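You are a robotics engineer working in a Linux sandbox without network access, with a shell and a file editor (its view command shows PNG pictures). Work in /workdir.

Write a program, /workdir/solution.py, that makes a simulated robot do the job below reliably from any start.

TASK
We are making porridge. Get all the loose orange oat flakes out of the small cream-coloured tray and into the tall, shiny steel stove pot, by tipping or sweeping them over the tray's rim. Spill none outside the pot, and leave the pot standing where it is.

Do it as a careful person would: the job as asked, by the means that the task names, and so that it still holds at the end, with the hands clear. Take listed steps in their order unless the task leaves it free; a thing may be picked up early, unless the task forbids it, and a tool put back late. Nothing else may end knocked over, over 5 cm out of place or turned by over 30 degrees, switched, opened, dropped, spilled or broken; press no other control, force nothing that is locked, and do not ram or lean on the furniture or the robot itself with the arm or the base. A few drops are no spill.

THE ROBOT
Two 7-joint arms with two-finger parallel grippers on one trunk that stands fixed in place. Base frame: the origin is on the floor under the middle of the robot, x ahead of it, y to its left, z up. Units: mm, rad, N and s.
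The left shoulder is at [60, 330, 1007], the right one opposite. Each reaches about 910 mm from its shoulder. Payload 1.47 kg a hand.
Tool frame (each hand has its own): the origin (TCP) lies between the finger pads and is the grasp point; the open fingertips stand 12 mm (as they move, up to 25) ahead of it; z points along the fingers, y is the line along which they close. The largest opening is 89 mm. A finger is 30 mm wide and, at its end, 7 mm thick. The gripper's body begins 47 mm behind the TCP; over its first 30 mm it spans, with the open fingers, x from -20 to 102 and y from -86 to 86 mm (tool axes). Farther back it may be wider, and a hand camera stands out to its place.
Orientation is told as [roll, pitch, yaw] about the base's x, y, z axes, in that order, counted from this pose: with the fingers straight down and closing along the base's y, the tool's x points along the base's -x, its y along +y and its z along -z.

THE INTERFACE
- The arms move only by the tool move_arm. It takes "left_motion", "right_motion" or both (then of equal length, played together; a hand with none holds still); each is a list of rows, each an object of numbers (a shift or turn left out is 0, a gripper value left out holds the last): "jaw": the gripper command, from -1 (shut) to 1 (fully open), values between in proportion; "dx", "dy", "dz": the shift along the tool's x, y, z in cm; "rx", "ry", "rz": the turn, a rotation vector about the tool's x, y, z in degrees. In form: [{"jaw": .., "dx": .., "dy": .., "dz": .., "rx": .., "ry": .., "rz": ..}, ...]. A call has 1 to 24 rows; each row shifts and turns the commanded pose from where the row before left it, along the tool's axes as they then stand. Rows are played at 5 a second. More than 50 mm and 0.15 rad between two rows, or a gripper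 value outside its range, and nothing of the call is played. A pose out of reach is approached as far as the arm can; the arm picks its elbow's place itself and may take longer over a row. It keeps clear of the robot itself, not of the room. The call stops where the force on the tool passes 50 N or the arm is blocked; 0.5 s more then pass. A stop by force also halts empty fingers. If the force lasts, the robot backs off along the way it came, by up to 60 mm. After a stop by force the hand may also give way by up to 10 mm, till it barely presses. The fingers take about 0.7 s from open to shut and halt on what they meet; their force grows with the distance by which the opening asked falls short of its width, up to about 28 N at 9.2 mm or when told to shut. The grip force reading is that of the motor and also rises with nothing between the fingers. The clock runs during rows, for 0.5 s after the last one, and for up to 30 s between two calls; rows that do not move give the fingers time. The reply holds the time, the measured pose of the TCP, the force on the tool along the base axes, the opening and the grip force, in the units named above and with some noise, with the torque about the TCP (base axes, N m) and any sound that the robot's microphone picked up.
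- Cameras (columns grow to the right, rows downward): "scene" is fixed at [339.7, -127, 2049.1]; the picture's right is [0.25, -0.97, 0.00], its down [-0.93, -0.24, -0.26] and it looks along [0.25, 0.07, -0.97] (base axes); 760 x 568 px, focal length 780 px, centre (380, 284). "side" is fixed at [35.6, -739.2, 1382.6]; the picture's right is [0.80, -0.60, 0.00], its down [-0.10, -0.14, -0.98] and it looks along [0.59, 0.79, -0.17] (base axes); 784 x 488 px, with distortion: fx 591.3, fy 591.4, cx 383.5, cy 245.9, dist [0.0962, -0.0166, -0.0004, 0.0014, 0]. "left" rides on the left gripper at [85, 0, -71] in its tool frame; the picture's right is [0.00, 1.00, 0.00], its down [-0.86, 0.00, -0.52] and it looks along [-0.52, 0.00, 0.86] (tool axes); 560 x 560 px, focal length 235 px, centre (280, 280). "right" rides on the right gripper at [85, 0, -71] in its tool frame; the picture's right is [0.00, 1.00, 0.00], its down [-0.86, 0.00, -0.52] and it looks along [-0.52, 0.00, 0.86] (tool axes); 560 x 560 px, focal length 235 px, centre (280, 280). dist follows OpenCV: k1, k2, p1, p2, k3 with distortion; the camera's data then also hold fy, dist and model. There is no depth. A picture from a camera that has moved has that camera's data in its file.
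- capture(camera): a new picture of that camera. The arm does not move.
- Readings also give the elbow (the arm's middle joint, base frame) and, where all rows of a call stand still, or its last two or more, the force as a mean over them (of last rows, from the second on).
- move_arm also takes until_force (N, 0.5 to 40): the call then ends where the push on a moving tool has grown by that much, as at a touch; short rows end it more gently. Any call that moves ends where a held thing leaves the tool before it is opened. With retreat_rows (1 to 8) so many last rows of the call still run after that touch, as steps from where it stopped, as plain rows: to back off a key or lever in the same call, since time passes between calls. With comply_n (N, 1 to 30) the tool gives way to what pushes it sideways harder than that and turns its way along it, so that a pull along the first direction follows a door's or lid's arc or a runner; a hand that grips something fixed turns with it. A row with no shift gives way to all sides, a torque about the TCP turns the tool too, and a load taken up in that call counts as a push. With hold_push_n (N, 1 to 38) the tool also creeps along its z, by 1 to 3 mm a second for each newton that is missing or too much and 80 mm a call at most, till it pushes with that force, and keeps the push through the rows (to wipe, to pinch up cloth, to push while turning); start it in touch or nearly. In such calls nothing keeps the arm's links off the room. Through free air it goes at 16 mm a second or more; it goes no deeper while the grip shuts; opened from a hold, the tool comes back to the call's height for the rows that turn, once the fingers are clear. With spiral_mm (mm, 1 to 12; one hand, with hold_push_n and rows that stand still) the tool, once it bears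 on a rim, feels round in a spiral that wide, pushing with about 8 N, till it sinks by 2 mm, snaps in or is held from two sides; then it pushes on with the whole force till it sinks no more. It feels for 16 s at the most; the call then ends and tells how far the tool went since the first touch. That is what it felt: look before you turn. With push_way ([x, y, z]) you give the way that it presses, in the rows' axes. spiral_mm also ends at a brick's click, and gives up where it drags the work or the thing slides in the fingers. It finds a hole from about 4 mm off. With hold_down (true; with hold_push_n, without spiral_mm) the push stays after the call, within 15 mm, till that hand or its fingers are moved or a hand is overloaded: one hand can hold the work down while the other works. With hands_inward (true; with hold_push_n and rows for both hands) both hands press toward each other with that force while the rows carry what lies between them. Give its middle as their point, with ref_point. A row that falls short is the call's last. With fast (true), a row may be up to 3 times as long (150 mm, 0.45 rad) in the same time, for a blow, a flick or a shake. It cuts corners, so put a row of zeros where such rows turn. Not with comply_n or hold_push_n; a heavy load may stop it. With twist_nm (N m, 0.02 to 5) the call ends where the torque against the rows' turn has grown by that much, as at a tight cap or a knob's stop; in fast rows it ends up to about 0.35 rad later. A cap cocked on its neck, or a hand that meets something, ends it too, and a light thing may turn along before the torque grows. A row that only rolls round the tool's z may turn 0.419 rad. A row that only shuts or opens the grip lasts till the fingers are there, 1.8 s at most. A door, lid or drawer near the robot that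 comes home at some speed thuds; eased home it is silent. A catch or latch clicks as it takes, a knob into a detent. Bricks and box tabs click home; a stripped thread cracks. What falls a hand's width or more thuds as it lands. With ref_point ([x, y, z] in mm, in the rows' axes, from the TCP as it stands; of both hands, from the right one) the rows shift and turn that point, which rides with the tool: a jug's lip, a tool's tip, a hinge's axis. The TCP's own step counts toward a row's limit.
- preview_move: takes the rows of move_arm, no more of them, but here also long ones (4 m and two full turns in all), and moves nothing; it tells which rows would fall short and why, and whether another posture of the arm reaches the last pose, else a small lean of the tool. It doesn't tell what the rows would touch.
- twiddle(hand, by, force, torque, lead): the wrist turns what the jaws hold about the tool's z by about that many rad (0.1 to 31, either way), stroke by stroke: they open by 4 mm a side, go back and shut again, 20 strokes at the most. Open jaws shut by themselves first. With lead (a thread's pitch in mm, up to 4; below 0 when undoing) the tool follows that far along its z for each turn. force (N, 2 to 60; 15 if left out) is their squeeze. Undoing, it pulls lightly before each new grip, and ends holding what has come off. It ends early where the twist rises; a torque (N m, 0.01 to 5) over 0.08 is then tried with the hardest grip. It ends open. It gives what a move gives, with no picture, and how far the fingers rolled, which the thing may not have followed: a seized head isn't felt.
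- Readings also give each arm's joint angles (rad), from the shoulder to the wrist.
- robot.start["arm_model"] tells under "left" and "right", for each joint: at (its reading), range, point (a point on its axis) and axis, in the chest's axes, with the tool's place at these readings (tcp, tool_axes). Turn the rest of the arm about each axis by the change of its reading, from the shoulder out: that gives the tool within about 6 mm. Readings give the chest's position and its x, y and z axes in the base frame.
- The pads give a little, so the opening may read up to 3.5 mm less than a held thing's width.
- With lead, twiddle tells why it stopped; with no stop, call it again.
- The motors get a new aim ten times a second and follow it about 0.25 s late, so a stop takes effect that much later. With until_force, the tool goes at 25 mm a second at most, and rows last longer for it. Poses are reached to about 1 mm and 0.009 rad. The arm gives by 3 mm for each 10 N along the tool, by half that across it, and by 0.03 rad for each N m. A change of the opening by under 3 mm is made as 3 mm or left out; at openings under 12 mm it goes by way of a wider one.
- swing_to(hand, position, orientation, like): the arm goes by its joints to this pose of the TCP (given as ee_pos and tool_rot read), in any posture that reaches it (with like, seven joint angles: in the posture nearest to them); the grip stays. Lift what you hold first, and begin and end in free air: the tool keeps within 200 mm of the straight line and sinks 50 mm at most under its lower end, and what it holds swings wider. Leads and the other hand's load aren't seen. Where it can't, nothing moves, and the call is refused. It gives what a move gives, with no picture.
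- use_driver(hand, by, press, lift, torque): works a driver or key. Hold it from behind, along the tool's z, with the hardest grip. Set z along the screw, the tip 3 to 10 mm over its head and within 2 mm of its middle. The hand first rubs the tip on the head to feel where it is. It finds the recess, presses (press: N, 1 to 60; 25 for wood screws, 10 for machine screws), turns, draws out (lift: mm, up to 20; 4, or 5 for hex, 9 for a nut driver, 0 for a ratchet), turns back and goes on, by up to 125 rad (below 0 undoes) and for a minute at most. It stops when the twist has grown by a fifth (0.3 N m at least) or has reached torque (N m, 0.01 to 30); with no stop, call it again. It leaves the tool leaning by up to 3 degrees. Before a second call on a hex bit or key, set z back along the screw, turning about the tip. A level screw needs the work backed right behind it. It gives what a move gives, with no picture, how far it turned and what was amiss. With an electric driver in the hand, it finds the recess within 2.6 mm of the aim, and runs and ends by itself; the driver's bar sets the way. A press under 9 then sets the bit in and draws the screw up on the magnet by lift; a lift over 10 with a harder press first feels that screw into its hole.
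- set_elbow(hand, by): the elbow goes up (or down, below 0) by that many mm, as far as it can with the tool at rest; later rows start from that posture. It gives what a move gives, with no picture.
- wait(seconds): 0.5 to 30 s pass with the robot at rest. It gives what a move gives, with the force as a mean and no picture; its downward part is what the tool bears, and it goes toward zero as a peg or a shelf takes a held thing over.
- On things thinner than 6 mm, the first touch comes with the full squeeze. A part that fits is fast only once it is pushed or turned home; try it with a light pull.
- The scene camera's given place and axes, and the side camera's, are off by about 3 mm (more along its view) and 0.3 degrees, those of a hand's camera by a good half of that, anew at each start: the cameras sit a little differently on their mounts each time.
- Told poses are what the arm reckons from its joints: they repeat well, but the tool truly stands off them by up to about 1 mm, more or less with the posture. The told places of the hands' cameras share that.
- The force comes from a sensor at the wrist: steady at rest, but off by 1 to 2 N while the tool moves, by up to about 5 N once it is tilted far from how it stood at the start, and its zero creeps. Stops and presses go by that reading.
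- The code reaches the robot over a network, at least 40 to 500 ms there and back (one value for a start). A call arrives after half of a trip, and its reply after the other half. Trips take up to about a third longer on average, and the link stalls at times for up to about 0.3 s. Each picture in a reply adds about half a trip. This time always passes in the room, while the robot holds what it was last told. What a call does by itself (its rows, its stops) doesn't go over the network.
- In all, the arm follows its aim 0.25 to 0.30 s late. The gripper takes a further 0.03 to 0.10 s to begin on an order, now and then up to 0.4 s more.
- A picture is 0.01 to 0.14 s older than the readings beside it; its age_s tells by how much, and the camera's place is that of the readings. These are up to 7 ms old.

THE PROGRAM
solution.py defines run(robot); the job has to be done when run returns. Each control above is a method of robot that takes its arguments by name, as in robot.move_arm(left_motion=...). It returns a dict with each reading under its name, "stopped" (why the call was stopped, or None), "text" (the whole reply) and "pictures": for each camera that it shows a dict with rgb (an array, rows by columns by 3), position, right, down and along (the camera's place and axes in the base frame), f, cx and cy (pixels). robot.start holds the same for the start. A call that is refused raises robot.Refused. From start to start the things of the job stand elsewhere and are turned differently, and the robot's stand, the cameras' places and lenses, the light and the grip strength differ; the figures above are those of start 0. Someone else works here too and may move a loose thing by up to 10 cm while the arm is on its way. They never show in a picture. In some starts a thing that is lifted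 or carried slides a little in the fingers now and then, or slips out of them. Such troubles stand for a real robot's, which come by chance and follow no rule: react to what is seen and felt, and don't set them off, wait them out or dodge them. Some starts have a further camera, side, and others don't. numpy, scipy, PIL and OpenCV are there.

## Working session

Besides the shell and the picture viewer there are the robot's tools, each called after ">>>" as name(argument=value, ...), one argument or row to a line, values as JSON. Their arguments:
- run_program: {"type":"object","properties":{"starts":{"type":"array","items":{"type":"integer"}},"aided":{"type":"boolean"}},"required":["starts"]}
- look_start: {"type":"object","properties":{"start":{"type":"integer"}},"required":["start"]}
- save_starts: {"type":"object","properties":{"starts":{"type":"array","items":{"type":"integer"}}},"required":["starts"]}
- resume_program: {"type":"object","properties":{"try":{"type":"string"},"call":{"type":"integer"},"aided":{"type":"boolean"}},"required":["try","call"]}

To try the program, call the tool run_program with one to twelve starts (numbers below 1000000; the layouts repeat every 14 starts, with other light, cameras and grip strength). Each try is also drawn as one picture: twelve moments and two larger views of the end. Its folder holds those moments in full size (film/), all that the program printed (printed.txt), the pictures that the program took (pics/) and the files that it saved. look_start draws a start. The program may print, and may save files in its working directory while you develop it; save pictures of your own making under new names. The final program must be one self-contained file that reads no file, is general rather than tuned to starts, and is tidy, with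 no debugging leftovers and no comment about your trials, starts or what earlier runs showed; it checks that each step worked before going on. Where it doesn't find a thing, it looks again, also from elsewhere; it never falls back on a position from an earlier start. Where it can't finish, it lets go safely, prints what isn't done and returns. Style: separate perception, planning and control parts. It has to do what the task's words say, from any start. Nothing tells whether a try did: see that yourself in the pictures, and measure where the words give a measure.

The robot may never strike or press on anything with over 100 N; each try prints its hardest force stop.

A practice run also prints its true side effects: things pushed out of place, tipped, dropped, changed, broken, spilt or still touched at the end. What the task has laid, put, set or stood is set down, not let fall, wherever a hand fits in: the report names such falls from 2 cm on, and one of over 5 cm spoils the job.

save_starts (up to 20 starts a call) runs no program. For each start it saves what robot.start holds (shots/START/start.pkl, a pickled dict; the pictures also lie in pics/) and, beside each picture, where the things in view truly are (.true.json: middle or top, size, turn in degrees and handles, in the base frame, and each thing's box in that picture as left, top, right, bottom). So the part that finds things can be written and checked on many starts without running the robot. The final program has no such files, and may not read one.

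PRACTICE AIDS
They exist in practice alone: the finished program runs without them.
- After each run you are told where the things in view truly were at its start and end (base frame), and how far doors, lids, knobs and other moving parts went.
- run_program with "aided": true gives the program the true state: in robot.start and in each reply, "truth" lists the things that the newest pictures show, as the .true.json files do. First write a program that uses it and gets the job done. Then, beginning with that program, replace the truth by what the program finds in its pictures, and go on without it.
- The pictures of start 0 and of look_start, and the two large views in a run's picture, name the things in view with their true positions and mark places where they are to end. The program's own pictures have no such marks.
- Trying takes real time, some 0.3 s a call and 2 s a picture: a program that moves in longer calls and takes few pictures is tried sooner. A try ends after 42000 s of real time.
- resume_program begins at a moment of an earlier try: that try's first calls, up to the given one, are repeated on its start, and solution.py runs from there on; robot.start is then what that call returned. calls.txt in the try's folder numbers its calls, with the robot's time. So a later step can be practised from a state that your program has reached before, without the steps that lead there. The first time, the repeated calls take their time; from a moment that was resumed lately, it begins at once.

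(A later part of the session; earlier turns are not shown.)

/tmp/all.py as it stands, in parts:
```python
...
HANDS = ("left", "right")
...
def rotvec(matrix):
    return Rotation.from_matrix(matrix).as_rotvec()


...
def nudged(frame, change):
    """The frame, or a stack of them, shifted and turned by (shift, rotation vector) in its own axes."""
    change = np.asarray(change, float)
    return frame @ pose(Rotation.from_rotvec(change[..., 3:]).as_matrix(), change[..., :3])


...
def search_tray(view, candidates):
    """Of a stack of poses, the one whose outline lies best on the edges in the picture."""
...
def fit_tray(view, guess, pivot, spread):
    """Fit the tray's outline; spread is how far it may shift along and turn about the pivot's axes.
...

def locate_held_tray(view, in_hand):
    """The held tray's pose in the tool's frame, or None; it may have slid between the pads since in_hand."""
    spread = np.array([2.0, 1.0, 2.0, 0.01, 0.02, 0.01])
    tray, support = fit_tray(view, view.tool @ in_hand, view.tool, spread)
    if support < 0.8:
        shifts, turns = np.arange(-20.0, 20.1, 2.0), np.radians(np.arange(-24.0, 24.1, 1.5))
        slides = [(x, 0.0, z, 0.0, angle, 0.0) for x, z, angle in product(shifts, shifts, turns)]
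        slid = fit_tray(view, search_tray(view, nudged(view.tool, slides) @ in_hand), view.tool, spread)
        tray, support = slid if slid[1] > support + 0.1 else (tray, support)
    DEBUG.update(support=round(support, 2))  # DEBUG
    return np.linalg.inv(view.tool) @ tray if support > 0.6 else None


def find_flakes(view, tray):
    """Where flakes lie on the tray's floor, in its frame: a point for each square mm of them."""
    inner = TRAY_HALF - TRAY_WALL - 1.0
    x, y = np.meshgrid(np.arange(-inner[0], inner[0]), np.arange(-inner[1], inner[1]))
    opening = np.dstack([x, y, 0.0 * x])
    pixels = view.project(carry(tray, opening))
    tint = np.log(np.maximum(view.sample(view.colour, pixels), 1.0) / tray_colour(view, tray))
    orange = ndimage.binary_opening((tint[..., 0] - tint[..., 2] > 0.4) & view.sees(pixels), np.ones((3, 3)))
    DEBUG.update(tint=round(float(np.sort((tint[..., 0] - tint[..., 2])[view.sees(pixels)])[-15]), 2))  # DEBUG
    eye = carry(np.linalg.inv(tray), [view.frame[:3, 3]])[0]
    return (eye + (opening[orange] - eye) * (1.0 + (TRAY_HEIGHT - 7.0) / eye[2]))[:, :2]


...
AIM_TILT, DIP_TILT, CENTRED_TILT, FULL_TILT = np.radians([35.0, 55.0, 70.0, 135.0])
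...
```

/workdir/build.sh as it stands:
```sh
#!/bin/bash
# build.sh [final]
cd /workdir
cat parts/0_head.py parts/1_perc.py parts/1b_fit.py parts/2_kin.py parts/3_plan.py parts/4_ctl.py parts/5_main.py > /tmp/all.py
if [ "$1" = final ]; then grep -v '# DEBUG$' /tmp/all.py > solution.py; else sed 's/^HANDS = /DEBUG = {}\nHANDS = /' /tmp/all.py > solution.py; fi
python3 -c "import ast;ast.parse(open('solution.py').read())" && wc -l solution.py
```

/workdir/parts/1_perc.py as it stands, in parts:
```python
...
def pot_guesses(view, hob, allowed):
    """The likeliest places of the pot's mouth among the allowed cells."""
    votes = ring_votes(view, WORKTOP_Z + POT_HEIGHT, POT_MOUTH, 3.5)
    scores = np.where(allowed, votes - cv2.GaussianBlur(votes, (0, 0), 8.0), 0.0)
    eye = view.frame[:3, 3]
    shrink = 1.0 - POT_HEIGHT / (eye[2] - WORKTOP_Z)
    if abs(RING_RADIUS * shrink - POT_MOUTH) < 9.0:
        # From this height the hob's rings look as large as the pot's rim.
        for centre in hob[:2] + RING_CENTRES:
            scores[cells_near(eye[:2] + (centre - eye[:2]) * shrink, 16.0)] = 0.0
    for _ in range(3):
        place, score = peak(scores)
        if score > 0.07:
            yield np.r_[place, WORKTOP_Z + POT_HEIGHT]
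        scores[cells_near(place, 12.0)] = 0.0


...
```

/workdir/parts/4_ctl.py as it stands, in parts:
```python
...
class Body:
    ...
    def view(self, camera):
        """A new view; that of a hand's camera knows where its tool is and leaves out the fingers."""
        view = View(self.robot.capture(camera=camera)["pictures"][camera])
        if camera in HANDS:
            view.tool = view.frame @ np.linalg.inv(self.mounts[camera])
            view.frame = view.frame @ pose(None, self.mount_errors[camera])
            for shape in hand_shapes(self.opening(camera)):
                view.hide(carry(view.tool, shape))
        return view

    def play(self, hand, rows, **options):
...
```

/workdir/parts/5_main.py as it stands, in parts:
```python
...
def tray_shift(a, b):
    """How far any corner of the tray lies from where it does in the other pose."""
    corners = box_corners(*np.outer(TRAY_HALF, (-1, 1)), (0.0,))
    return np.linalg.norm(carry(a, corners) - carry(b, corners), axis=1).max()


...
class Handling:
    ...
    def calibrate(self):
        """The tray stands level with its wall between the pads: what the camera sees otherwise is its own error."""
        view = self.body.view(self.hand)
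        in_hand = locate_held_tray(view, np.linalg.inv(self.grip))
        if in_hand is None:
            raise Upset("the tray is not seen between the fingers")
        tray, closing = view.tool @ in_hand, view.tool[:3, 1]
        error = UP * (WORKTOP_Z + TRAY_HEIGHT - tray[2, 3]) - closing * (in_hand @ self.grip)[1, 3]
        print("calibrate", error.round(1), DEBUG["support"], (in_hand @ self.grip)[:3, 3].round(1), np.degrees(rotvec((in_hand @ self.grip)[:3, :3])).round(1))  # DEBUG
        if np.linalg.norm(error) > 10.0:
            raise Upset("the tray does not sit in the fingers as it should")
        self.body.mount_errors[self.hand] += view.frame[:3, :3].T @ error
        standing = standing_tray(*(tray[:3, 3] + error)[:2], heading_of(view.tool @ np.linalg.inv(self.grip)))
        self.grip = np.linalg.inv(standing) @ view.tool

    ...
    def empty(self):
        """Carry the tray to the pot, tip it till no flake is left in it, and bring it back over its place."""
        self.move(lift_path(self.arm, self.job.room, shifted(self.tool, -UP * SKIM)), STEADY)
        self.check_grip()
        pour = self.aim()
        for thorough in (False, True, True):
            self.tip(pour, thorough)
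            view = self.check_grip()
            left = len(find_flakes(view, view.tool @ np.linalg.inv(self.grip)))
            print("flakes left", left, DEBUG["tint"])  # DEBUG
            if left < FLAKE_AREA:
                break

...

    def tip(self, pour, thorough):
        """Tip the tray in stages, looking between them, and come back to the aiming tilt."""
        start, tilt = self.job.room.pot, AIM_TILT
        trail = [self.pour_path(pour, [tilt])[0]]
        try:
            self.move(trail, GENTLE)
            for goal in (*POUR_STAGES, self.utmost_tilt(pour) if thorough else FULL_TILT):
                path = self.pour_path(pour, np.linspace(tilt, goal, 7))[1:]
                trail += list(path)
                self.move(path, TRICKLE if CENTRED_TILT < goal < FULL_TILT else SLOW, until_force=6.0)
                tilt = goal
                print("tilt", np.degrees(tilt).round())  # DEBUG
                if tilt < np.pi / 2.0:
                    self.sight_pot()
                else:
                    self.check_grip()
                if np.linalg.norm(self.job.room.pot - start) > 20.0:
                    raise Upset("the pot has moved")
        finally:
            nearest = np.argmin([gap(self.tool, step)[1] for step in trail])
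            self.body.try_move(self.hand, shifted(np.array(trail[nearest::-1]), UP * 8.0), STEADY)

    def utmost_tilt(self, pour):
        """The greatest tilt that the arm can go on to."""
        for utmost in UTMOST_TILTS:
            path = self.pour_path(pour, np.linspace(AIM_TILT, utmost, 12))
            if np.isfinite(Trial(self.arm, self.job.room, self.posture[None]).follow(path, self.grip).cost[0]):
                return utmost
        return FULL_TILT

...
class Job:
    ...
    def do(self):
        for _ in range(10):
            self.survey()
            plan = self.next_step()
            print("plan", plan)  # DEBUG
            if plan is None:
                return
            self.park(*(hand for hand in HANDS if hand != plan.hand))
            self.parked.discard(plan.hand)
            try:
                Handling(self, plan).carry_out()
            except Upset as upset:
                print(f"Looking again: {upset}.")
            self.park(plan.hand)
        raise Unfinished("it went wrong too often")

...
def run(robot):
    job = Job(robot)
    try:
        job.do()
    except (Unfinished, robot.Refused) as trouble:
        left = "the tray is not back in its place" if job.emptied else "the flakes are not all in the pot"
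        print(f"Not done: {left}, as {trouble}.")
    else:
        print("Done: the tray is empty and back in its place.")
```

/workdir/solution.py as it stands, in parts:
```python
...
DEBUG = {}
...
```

View /workdir/v2.png

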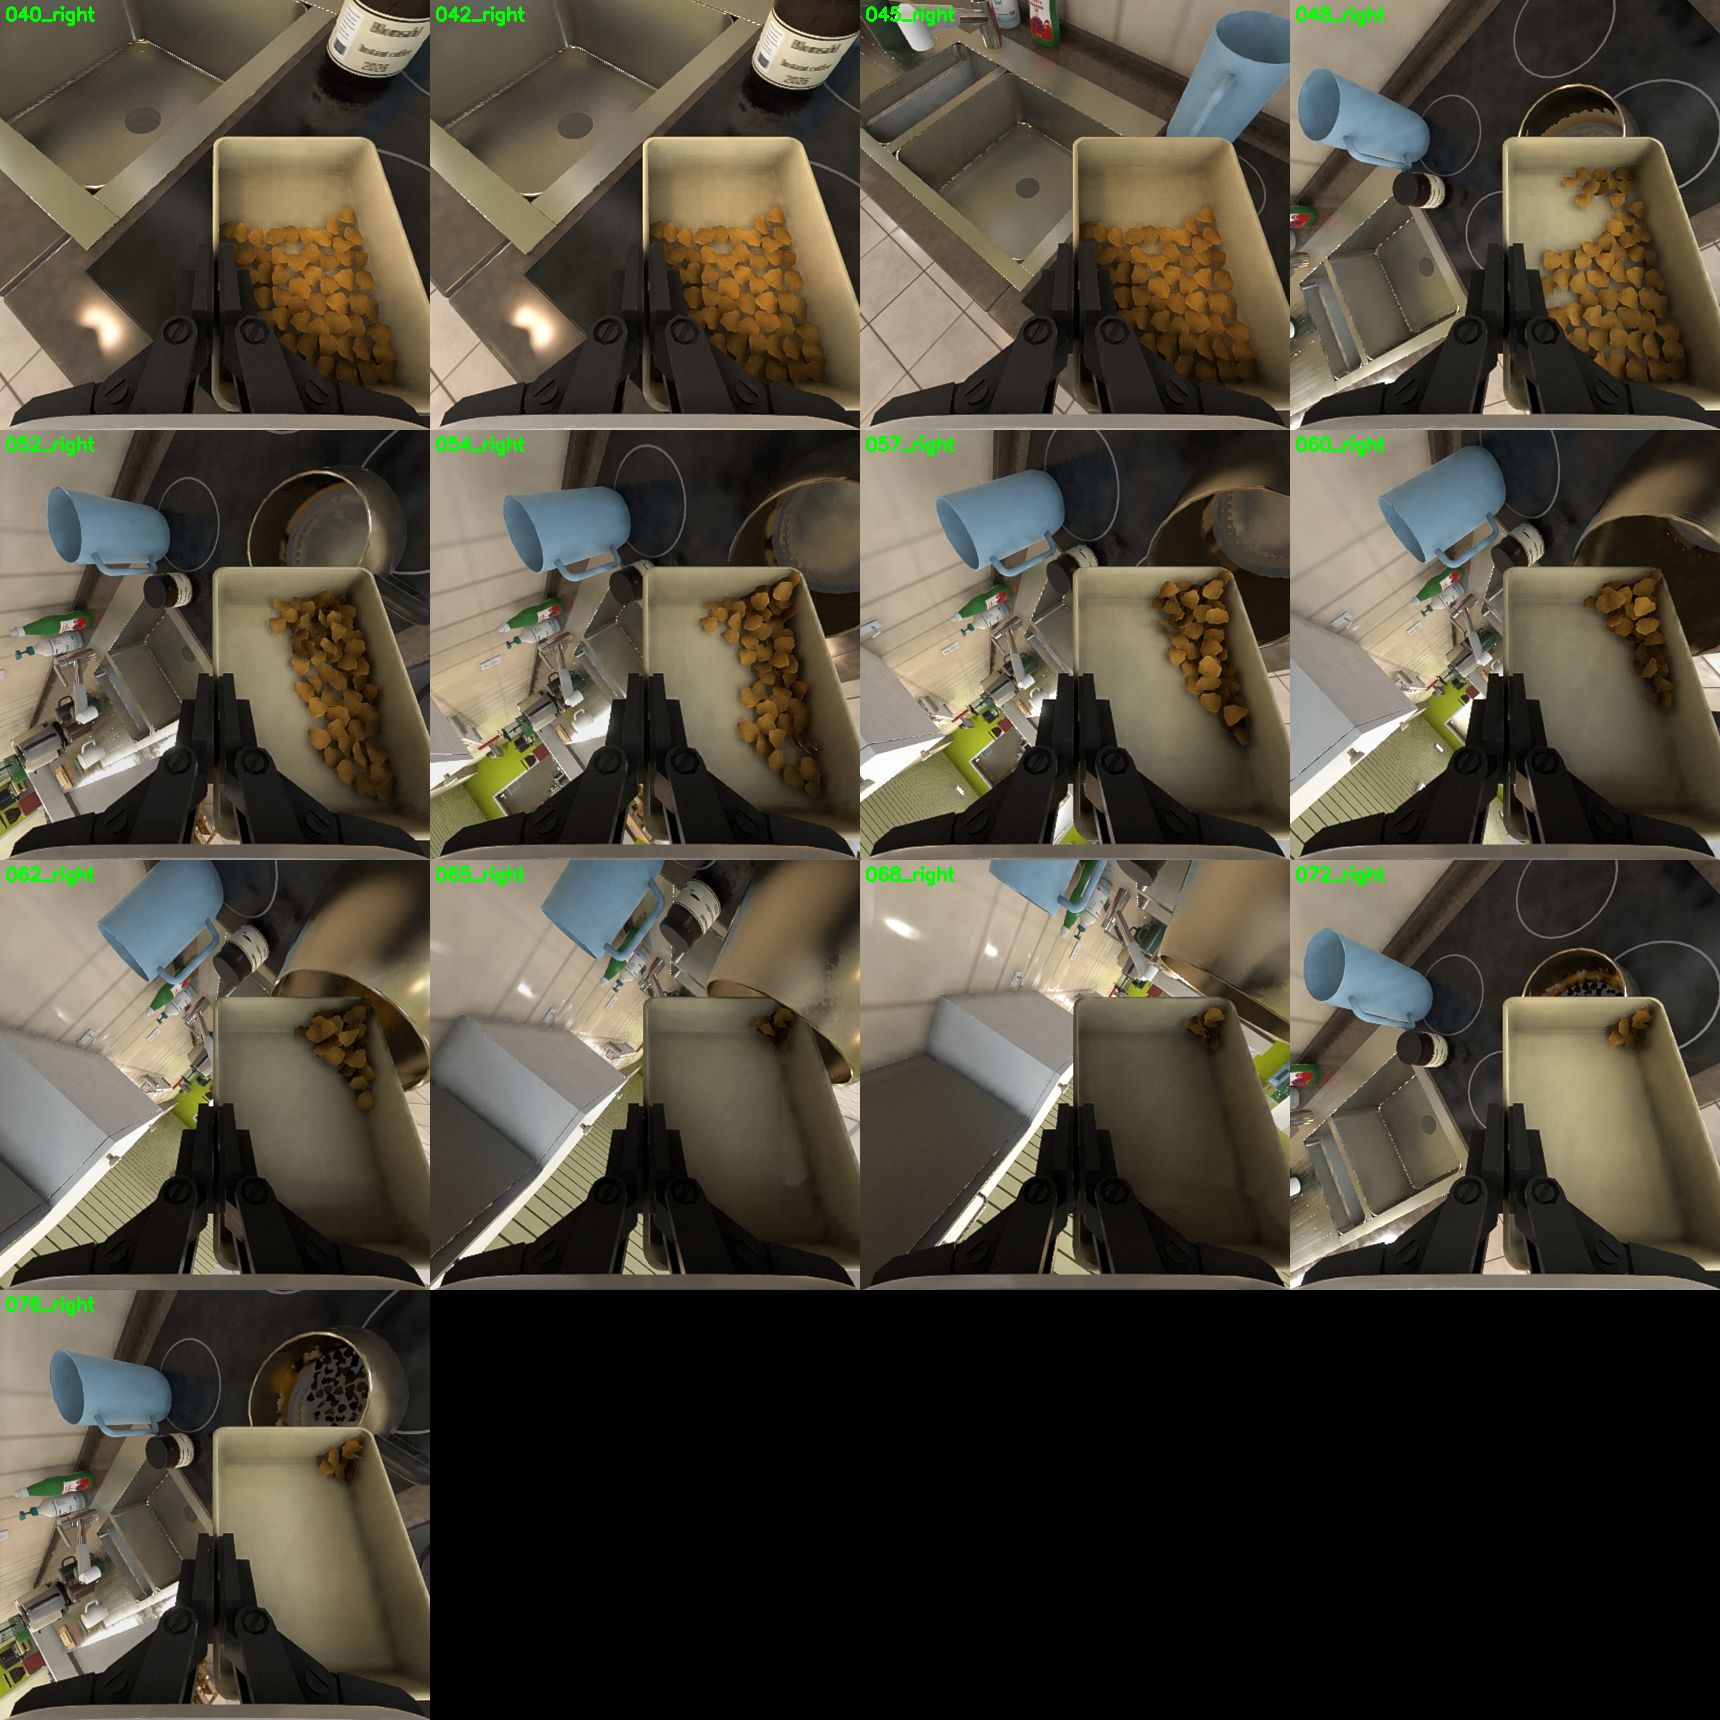

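View /workdir/v.png

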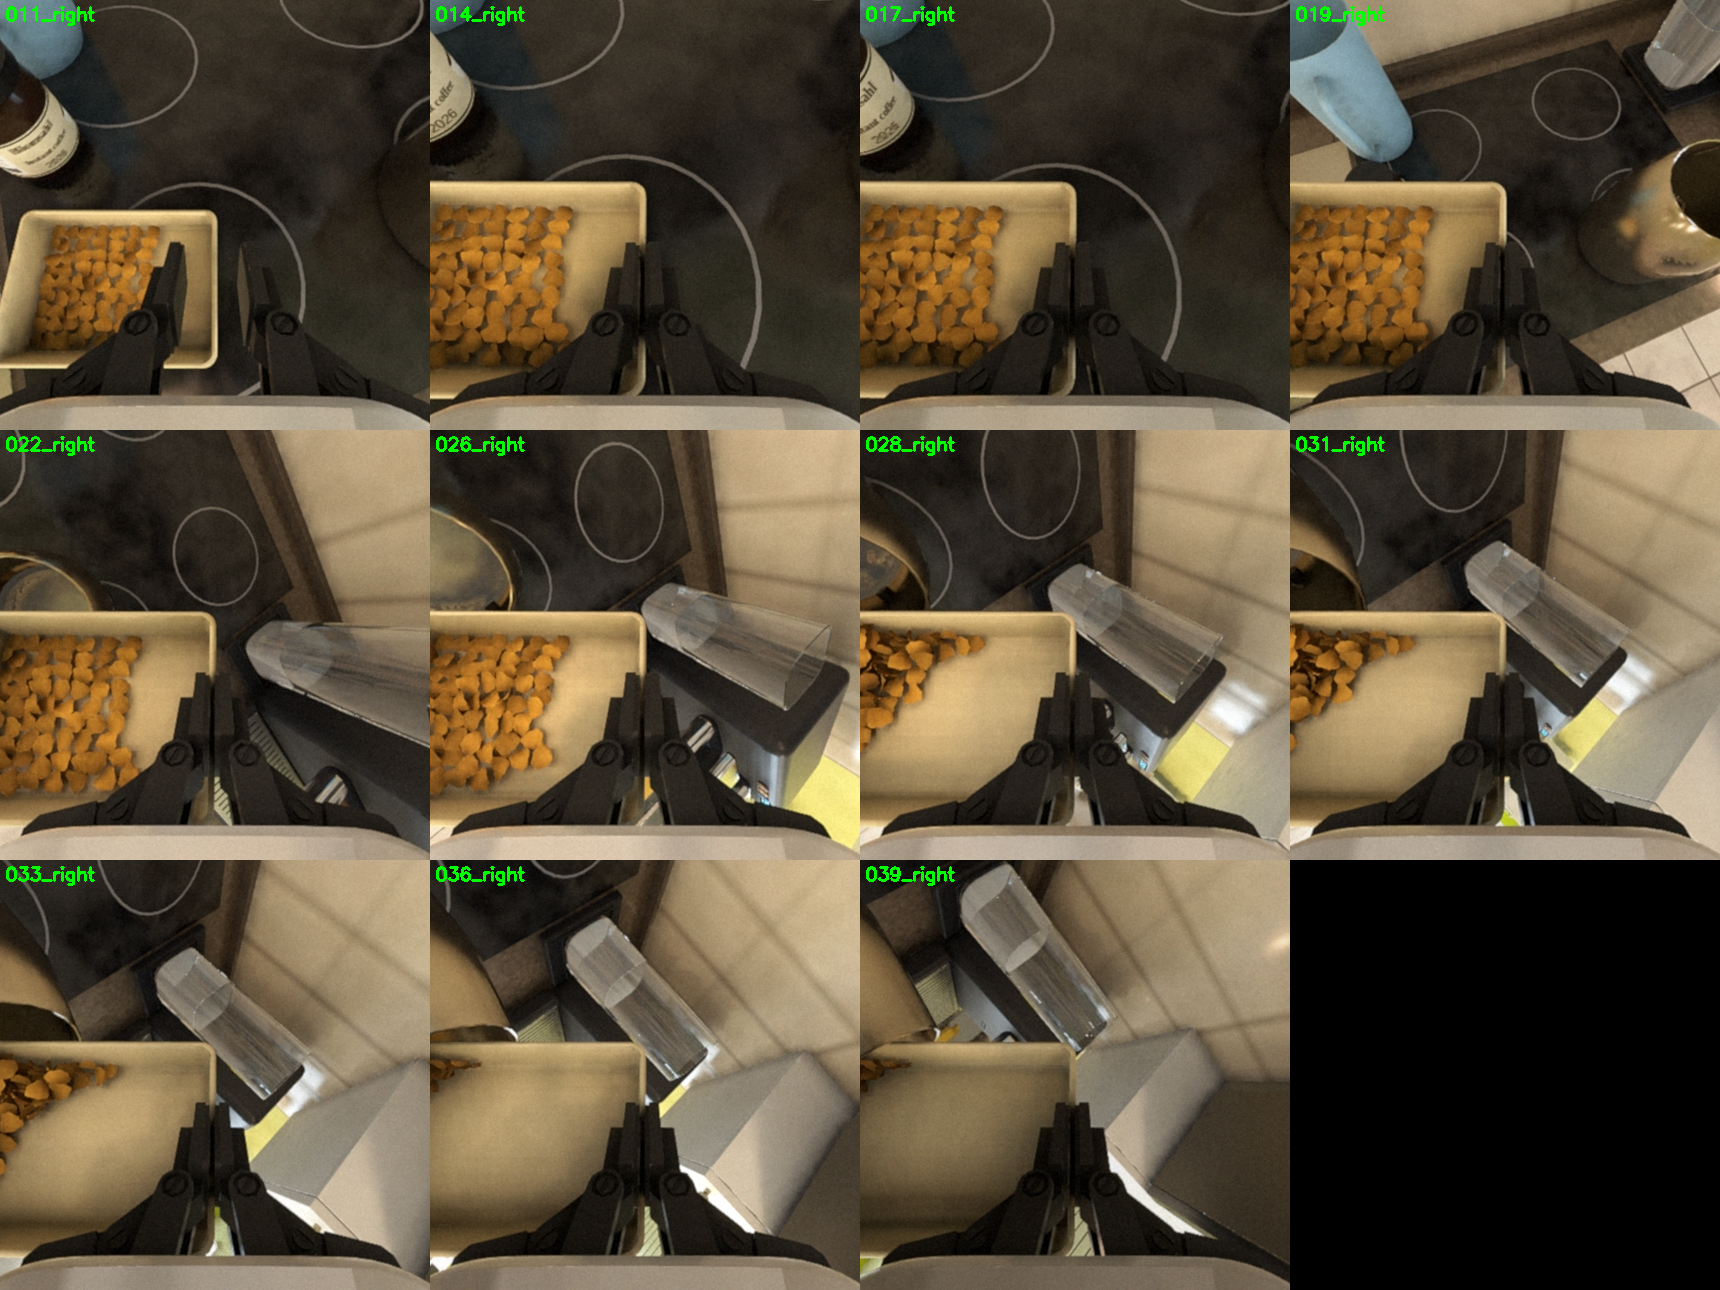

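```bash
cd /workdir; cat > /tmp/e.py <<'EOF'
s=open('parts/1b_fit.py').read()
a=s.index('def locate_held_tray');b=s.index('def find_flakes')
s=s[:a]+'''def locate_held_tray(view, in_hand):
    """The held tray's pose in the tool's frame, near a guess that is a few mm off, or None."""
    tray, support = fit_tray(view, view.tool @ in_hand, view.tool, np.array([2.0, 1.0, 2.0, 0.01, 0.02, 0.01]))
    DEBUG.update(support=round(support, 2))  # DEBUG
    return np.linalg.inv(view.tool) @ tray if support > 0.6 else None


def follow_slide(view, in_hand):
    """The held tray's pose in the tool's frame: as before, unless it has plainly slid between the pads."""
    unmoved = fit_tray(view, view.tool @ in_hand, view.tool, np.array([0.05, 0.05, 0.05, 3e-4, 3e-4, 3e-4]))[1]
    DEBUG.update(support=[round(unmoved, 2)])  # DEBUG
    if unmoved > 0.8:
        return in_hand
    shifts, turns = np.arange(-20.0, 20.1, 2.0), np.radians(np.arange(-24.0, 24.1, 1.5))
    slides = [(x, 0.0, z, 0.0, angle, 0.0) for x, z, angle in product(shifts, shifts, turns)]
    guesses = (view.tool @ in_hand, search_tray(view, nudged(view.tool, slides) @ in_hand))
    fits = [fit_tray(view, guess, view.tool, np.array([2.0, 0.05, 2.0, 3e-4, 0.02, 3e-4])) for guess in guesses]
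    tray, support = max(fits, key=lambda fit: fit[1])
    DEBUG["support"] += [round(fit[1], 2) for fit in fits]  # DEBUG
    return np.linalg.inv(view.tool) @ tray if support > max(0.6, unmoved + 0.15) else in_hand


'''+s[b:]
open('parts/1b_fit.py','w').write(s)
s=open('parts/5_main.py').read()
a=s.index('        in_hand = locate_held_tray(view, np.linalg.inv(self.grip))\n        print("grip"');b=s.index('        return view\n',a)
s=s[:a]+'''        in_hand = follow_slide(view, np.linalg.inv(self.grip))
        print("grip", *DEBUG["support"], tray_shift(in_hand, np.linalg.inv(self.grip)).round(1), (in_hand @ self.grip)[:3, 3].round(1), np.degrees(rotvec((in_hand @ self.grip)[:3, :3])).round(1))  # DEBUG
        self.grip = np.linalg.inv(in_hand)
'''+s[b:]
s=s.replace('''        for thorough in (False, True, True):
            self.tip(pour, thorough)''','''        for _ in range(3):
            self.tip(pour)''')
s=s.replace('def tip(self, pour, thorough)','def tip(self, pour)').replace('self.utmost_tilt(pour) if thorough else FULL_TILT','self.utmost_tilt(pour)')
s=s.replace('''print("plan", plan)  # DEBUG''','''print("plan", *(() if plan is None else (plan.hand, plan.grasp.normal, plan.grasp.ahead, np.degrees([plan.grasp.lean, plan.roll]).round(), round(plan.cost, 2), plan.pour or plan.goal[:2, 3])))  # DEBUG''')
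s=s.replace('''        print("Done: the tray is empty and back in its place.")
''','''        print("Done: the tray is empty and back in its place.")
''')
open('parts/5_main.py','w').write(s)
# debug text goes to a file, to keep the printed output short
open('build.sh','w').write('''#!/bin/bash
# build.sh [final]
cd /workdir
cat parts/0_head.py parts/1_perc.py parts/1b_fit.py parts/2_kin.py parts/3_plan.py parts/4_ctl.py parts/5_main.py > /tmp/all.py
if [ "$1" = final ]; then grep -v '# DEBUG$' /tmp/all.py > solution.py; else
sed -e '/# DEBUG$/s/print(/dprint(/' -e 's/^HANDS = /DEBUG = {}\\ndef dprint(*a):\\n    print(*a, file=open("debug.txt", "a"))\\nHANDS = /' /tmp/all.py > solution.py; fi
python3 -c "import ast;ast.parse(open('solution.py').read())" && wc -l solution.py
''')
EOF
python3 /tmp/e.py; ./build.sh
```

```text
1340 solution.py
```

>>> run_program(
  starts=[15,16,17,18,19,21,22,23,24,26,27,28],
)

```text
start 15: the program ran to its end; ended at 115 s after 46 calls; force stops 0; side effects: none; picture: runs/007_start15/film.png
truly, at the start (base frame, mm): nut tray middle [634.0, 158.0, 921.0], turned 177.0 degrees; steel stove pot middle [651.0, -119.0, 999.0], turned 164.0 degrees
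truly, at the end (base frame, mm): nut tray middle [633.0, 157.0, 921.0], turned 178.0 degrees; steel stove pot middle [651.0, -119.0, 999.0], turned 164.0 degrees; capsule coffee machine capsule lid middle [735.0, -540.0, 1184.0], turned to -0.0 degrees (shut 0.0, open 75.0)
truly, parts that move: hob front left dial turns from -165 (shut) to 0 (open) degrees: 0 at the start, 0 to 0 on the way, 0 at the end; hob back left dial turns from -165 (shut) to 0 (open) degrees: 0 at the start, 0 to 0 on the way, 0 at the end; hob back right dial turns from -165 (shut) to 0 (open) degrees: 0 at the start, 0 to 0 on the way, 0 at the end; hob front right dial turns from -165 (shut) to 0 (open) degrees: 0 at the start, 0 to 0 on the way, 0 at the end; cooker hood pull-out screen slides from 0 (shut) to 160 (open) mm: 0 at the start, 0 to 0 on the way, 0 at the end; capsule coffee machine capsule lid turns from 0 (shut) to 75 (open) degrees: -0 at the start, -0 to -0 on the way, -0 at the end
Done: the tray is empty and back in its place.

start 16: the program ran to its end; ended at 125 s after 47 calls; force stops 0; side effects: none; picture: runs/007_start16/film.png
truly, at the start (base frame, mm): nut tray middle [700.0, 103.0, 921.0], turned -15.0 degrees; steel stove pot middle [752.0, -232.0, 999.0], turned -152.0 degrees
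truly, at the end (base frame, mm): nut tray middle [703.0, 104.0, 921.0], turned -15.0 degrees; steel stove pot middle [752.0, -232.0, 999.0], turned -152.0 degrees
truly, parts that move: hob front left dial turns from -165 (shut) to 0 (open) degrees: 0 at the start, 0 to 0 on the way, 0 at the end; hob back left dial turns from -165 (shut) to 0 (open) degrees: 0 at the start, 0 to 0 on the way, 0 at the end; hob back right dial turns from -165 (shut) to 0 (open) degrees: 0 at the start, 0 to 0 on the way, 0 at the end; hob front right dial turns from -165 (shut) to 0 (open) degrees: 0 at the start, 0 to 0 on the way, 0 at the end; capsule coffee machine capsule lid turns from 0 (shut) to 75 (open) degrees: -0 at the start, -0 to -0 on the way, -0 at the end; cooker hood pull-out screen slides from 0 (shut) to 160 (open) mm: 0 at the start, 0 to 0 on the way, 0 at the end
Done: the tray is empty and back in its place.

start 17: the program ran to its end; ended at 108 s after 47 calls; force stops 0; side effects: none; picture: runs/007_start17/film.png
truly, at the start (base frame, mm): nut tray middle [645.0, 152.0, 921.0], turned 8.0 degrees; steel stove pot middle [745.0, -156.0, 999.0], turned -85.0 degrees
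truly, at the end (base frame, mm): nut tray middle [645.0, 151.0, 921.0], turned 8.0 degrees; steel stove pot middle [745.0, -156.0, 999.0], turned -85.0 degrees; capsule coffee machine capsule lid middle [735.0, -590.0, 1184.0], turned to -0.0 degrees (shut 0.0, open 75.0)
truly, parts that move: hob front left dial turns from -165 (shut) to 0 (open) degrees: 0 at the start, 0 to 0 on the way, 0 at the end; hob back left dial turns from -165 (shut) to 0 (open) degrees: 0 at the start, 0 to 0 on the way, 0 at the end; hob back right dial turns from -165 (shut) to 0 (open) degrees: 0 at the start, 0 to 0 on the way, 0 at the end; hob front right dial turns from -165 (shut) to 0 (open) degrees: 0 at the start, 0 to 0 on the way, 0 at the end; cooker hood pull-out screen slides from 0 (shut) to 160 (open) mm: 0 at the start, 0 to 0 on the way, 0 at the end; capsule coffee machine capsule lid turns from 0 (shut) to 75 (open) degrees: -0 at the start, -0 to -0 on the way, -0 at the end
Done: the tray is empty and back in its place.

start 18: the program ran to its end; ended at 224 s after 100 calls; force stops 0; side effects: none; picture: runs/007_start18/film.png
truly, at the start (base frame, mm): nut tray middle [643.0, 226.0, 921.0], turned -51.0 degrees; steel stove pot middle [740.0, -125.0, 999.0], turned -83.0 degrees
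truly, at the end (base frame, mm): nut tray middle [642.0, 227.0, 921.0], turned -51.0 degrees; steel stove pot middle [740.0, -125.0, 999.0], turned -83.0 degrees
truly, parts that move: hob front left dial turns from -165 (shut) to 0 (open) degrees: 0 at the start, 0 to 0 on the way, 0 at the end; hob back left dial turns from -165 (shut) to 0 (open) degrees: 0 at the start, 0 to 0 on the way, 0 at the end; hob back right dial turns from -165 (shut) to 0 (open) degrees: 0 at the start, 0 to 0 on the way, 0 at the end; hob front right dial turns from -165 (shut) to 0 (open) degrees: 0 at the start, 0 to 0 on the way, 0 at the end; capsule coffee machine capsule lid turns from 0 (shut) to 75 (open) degrees: -0 at the start, -0 to -0 on the way, -0 at the end; capsule coffee machine espresso key slides from 0 (shut) to 2 (open) mm: -0 at the start, -0 to -0 on the way, -0 at the end; capsule coffee machine lungo key slides from 0 (shut) to 2 (open) mm: -0 at the start, -0 to -0 on the way, -0 at the end; cooker hood pull-out screen slides from 0 (shut) to 160 (open) mm: 0 at the start, 0 to 0 on the way, 0 at the end
Looking again: the tray is not where it was.
Done: the tray is empty and back in its place.

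start 19: the program ran to its end; ended at 130 s after 48 calls; force stops 0; side effects: none; picture: runs/007_start19/film.png
truly, at the start (base frame, mm): nut tray middle [752.0, -3.0, 921.0], turned 52.0 degrees; steel stove pot middle [780.0, -282.0, 999.0], turned 3.0 degrees
truly, at the end (base frame, mm): nut tray middle [751.0, -2.0, 921.0], turned 52.0 degrees; steel stove pot middle [780.0, -282.0, 999.0], turned 3.0 degrees
truly, parts that move: hob front left dial turns from -165 (shut) to 0 (open) degrees: 0 at the start, 0 to 0 on the way, 0 at the end; hob back left dial turns from -165 (shut) to 0 (open) degrees: 0 at the start, 0 to 0 on the way, 0 at the end; hob back right dial turns from -165 (shut) to 0 (open) degrees: 0 at the start, 0 to 0 on the way, 0 at the end; hob front right dial turns from -165 (shut) to 0 (open) degrees: 0 at the start, 0 to 0 on the way, 0 at the end; capsule coffee machine capsule lid turns from 0 (shut) to 75 (open) degrees: -0 at the start, -0 to -0 on the way, -0 at the end; cooker hood pull-out screen slides from 0 (shut) to 160 (open) mm: 0 at the start, 0 to 0 on the way, 0 at the end; capsule coffee machine espresso key slides from 0 (shut) to 2 (open) mm: -0 at the start, -0 to -0 on the way, -0 at the end; capsule coffee machine lungo key slides from 0 (shut) to 2 (open) mm: -0 at the start, -0 to -0 on the way, -0 at the end
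Done: the tray is empty and back in its place.

start 21: the program ran to its end; ended at 120 s after 47 calls; force stops 0; side effects: none; picture: runs/007_start21/film.png
truly, at the start (base frame, mm): nut tray middle [699.0, 110.0, 921.0], turned 87.0 degrees; steel stove pot middle [690.0, -85.0, 999.0], turned 5.0 degrees
truly, at the end (base frame, mm): nut tray middle [701.0, 110.0, 921.0], turned 87.0 degrees; steel stove pot middle [690.0, -85.0, 999.0], turned 5.0 degrees
truly, parts that move: hob front left dial turns from -165 (shut) to 0 (open) degrees: 0 at the start, 0 to 0 on the way, 0 at the end; hob back left dial turns from -165 (shut) to 0 (open) degrees: 0 at the start, 0 to 0 on the way, 0 at the end; hob back right dial turns from -165 (shut) to 0 (open) degrees: 0 at the start, 0 to 0 on the way, 0 at the end; hob front right dial turns from -165 (shut) to 0 (open) degrees: 0 at the start, 0 to 0 on the way, 0 at the end; cooker hood pull-out screen slides from 0 (shut) to 160 (open) mm: 0 at the start, 0 to 0 on the way, 0 at the end; capsule coffee machine capsule lid turns from 0 (shut) to 75 (open) degrees: -0 at the start, -0 to -0 on the way, -0 at the end
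Done: the tray is empty and back in its place.

start 22: the program ran to its end; ended at 228 s after 89 calls; force stops 0; side effects: none; picture: runs/007_start22/film.png
truly, at the start (base frame, mm): nut tray middle [644.0, 166.0, 921.0], turned -65.0 degrees; steel stove pot middle [718.0, -88.0, 999.0], turned -133.0 degrees
truly, at the end (base frame, mm): nut tray middle [646.0, 167.0, 921.0], turned -65.0 degrees; steel stove pot middle [718.0, -88.0, 999.0], turned -133.0 degrees; capsule coffee machine capsule lid middle [735.0, -490.0, 1184.0], turned to -0.0 degrees (shut 0.0, open 75.0)
truly, parts that move: capsule coffee machine capsule lid turns from 0 (shut) to 75 (open) degrees: -0 at the start, -0 to -0 on the way, -0 at the end; hob front left dial turns from -165 (shut) to 0 (open) degrees: 0 at the start, 0 to 0 on the way, 0 at the end; hob back left dial turns from -165 (shut) to 0 (open) degrees: 0 at the start, 0 to 0 on the way, 0 at the end; hob back right dial turns from -165 (shut) to 0 (open) degrees: 0 at the start, 0 to 0 on the way, 0 at the end; hob front right dial turns from -165 (shut) to 0 (open) degrees: 0 at the start, 0 to 0 on the way, 0 at the end; cooker hood pull-out screen slides from 0 (shut) to 160 (open) mm: 0 at the start, 0 to 0 on the way, 0 at the end; capsule coffee machine espresso key slides from 0 (shut) to 2 (open) mm: -0 at the start, -0 to -0 on the way, -0 at the end
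Done: the tray is empty and back in its place.

start 23: the program ran to its end; ended at 115 s after 48 calls; force stops 0; side effects: none; picture: runs/007_start23/film.png
truly, at the start (base frame, mm): nut tray middle [637.0, 100.0, 921.0], turned -67.0 degrees; steel stove pot middle [665.0, -258.0, 999.0], turned 15.0 degrees
truly, at the end (base frame, mm): nut tray middle [639.0, 101.0, 921.0], turned -67.0 degrees; steel stove pot middle [663.0, -260.0, 999.0], turned 16.0 degrees; capsule coffee machine capsule lid middle [735.0, -590.0, 1184.0], turned to -0.0 degrees (shut 0.0, open 75.0)
truly, parts that move: hob front left dial turns from -165 (shut) to 0 (open) degrees: 0 at the start, 0 to 0 on the way, 0 at the end; hob back left dial turns from -165 (shut) to 0 (open) degrees: 0 at the start, 0 to 0 on the way, 0 at the end; hob back right dial turns from -165 (shut) to 0 (open) degrees: 0 at the start, 0 to 0 on the way, 0 at the end; hob front right dial turns from -165 (shut) to 0 (open) degrees: 0 at the start, 0 to 0 on the way, 0 at the end; capsule coffee machine capsule lid turns from 0 (shut) to 75 (open) degrees: -0 at the start, -0 to -0 on the way, -0 at the end; capsule coffee machine espresso key slides from 0 (shut) to 2 (open) mm: -0 at the start, -0 to -0 on the way, -0 at the end; capsule coffee machine lungo key slides from 0 (shut) to 2 (open) mm: -0 at the start, -0 to -0 on the way, -0 at the end; capsule coffee machine hot water key slides from 0 (shut) to 2 (open) mm: -0 at the start, -0 to -0 on the way, -0 at the end
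Done: the tray is empty and back in its place.

start 24: the program ran to its end; ended at 107 s after 47 calls; force stops 0; side effects: none; picture: runs/007_start24/film.png
truly, at the start (base frame, mm): nut tray middle [687.0, 100.0, 921.0], turned 22.0 degrees; steel stove pot middle [735.0, -149.0, 999.0], turned -42.0 degrees
truly, at the end (base frame, mm): nut tray middle [685.0, 103.0, 921.0], turned 22.0 degrees; steel stove pot middle [735.0, -149.0, 999.0], turned -42.0 degrees
truly, parts that move: hob front left dial turns from -165 (shut) to 0 (open) degrees: 0 at the start, 0 to 0 on the way, 0 at the end; hob back left dial turns from -165 (shut) to 0 (open) degrees: 0 at the start, 0 to 0 on the way, 0 at the end; hob back right dial turns from -165 (shut) to 0 (open) degrees: 0 at the start, 0 to 0 on the way, 0 at the end; hob front right dial turns from -165 (shut) to 0 (open) degrees: 0 at the start, 0 to 0 on the way, 0 at the end; cooker hood pull-out screen slides from 0 (shut) to 160 (open) mm: 0 at the start, 0 to 0 on the way, 0 at the end; capsule coffee machine capsule lid turns from 0 (shut) to 75 (open) degrees: -0 at the start, -0 to -0 on the way, -0 at the end; capsule coffee machine espresso key slides from 0 (shut) to 2 (open) mm: -0 at the start, -0 to -0 on the way, -0 at the end
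Done: the tray is empty and back in its place.

start 26: the program ran to its end; ended at 123 s after 47 calls; force stops 0; side effects: none; picture: runs/007_start26/film.png
truly, at the start (base frame, mm): nut tray middle [634.0, 149.0, 921.0], turned 18.0 degrees; steel stove pot middle [697.0, -184.0, 999.0], turned 114.0 degrees
truly, at the end (base frame, mm): nut tray middle [634.0, 148.0, 921.0], turned 18.0 degrees; steel stove pot middle [697.0, -184.0, 999.0], turned 114.0 degrees; capsule coffee machine capsule lid middle [735.0, -590.0, 1184.0], turned to -0.0 degrees (shut 0.0, open 75.0)
truly, parts that move: hob front left dial turns from -165 (shut) to 0 (open) degrees: 0 at the start, 0 to 0 on the way, 0 at the end; hob back left dial turns from -165 (shut) to 0 (open) degrees: 0 at the start, 0 to 0 on the way, 0 at the end; hob back right dial turns from -165 (shut) to 0 (open) degrees: 0 at the start, 0 to 0 on the way, 0 at the end; hob front right dial turns from -165 (shut) to 0 (open) degrees: 0 at the start, 0 to 0 on the way, 0 at the end; capsule coffee machine capsule lid turns from 0 (shut) to 75 (open) degrees: -0 at the start, -0 to -0 on the way, -0 at the end; capsule coffee machine espresso key slides from 0 (shut) to 2 (open) mm: -0 at the start, -0 to -0 on the way, -0 at the end; capsule coffee machine lungo key slides from 0 (shut) to 2 (open) mm: -0 at the start, -0 to -0 on the way, -0 at the end; cooker hood pull-out screen slides from 0 (shut) to 160 (open) mm: 0 at the start, 0 to 0 on the way, 0 at the end
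Done: the tray is empty and back in its place.

start 27: the program ran to its end; ended at 125 s after 48 calls; force stops 0; side effects: none; picture: runs/007_start27/film.png
truly, at the start (base frame, mm): nut tray middle [629.0, 149.0, 921.0], turned -108.0 degrees; steel stove pot middle [753.0, -109.0, 999.0], turned -3.0 degrees
truly, at the end (base frame, mm): nut tray middle [628.0, 149.0, 921.0], turned -108.0 degrees; steel stove pot middle [753.0, -109.0, 999.0], turned -3.0 degrees
truly, parts that move: hob front left dial turns from -165 (shut) to 0 (open) degrees: 0 at the start, 0 to 0 on the way, 0 at the end; hob back left dial turns from -165 (shut) to 0 (open) degrees: 0 at the start, 0 to 0 on the way, 0 at the end; hob back right dial turns from -165 (shut) to 0 (open) degrees: 0 at the start, 0 to 0 on the way, 0 at the end; hob front right dial turns from -165 (shut) to 0 (open) degrees: 0 at the start, 0 to 0 on the way, 0 at the end; cooker hood pull-out screen slides from 0 (shut) to 160 (open) mm: 0 at the start, 0 to 0 on the way, 0 at the end; capsule coffee machine capsule lid turns from 0 (shut) to 75 (open) degrees: -0 at the start, -0 to -0 on the way, -0 at the end
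Done: the tray is empty and back in its place.

start 28: the program ran to its end; ended at 119 s after 48 calls; force stops 0; side effects: none; picture: runs/007_start28/film.png
truly, at the start (base frame, mm): nut tray middle [669.0, 135.0, 921.0], turned 80.0 degrees; steel stove pot middle [678.0, -226.0, 999.0], turned 0.0 degrees
truly, at the end (base frame, mm): nut tray middle [668.0, 135.0, 921.0], turned 80.0 degrees; steel stove pot middle [678.0, -226.0, 999.0], turned 0.0 degrees; capsule coffee machine capsule lid middle [735.0, -540.0, 1184.0], turned to -0.0 degrees (shut 0.0, open 75.0)
truly, parts that move: hob front left dial turns from -165 (shut) to 0 (open) degrees: 0 at the start, 0 to 0 on the way, 0 at the end; hob back left dial turns from -165 (shut) to 0 (open) degrees: 0 at the start, 0 to 0 on the way, 0 at the end; hob back right dial turns from -165 (shut) to 0 (open) degrees: 0 at the start, 0 to 0 on the way, 0 at the end; hob front right dial turns from -165 (shut) to 0 (open) degrees: 0 at the start, 0 to 0 on the way, 0 at the end; cooker hood pull-out screen slides from 0 (shut) to 160 (open) mm: 0 at the start, 0 to 0 on the way, 0 at the end; capsule coffee machine capsule lid turns from 0 (shut) to 75 (open) degrees: -0 at the start, -0 to -0 on the way, -0 at the end; capsule coffee machine espresso key slides from 0 (shut) to 2 (open) mm: -0 at the start, -0 to -0 on the way, -0 at the end
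Done: the tray is empty and back in its place.
```

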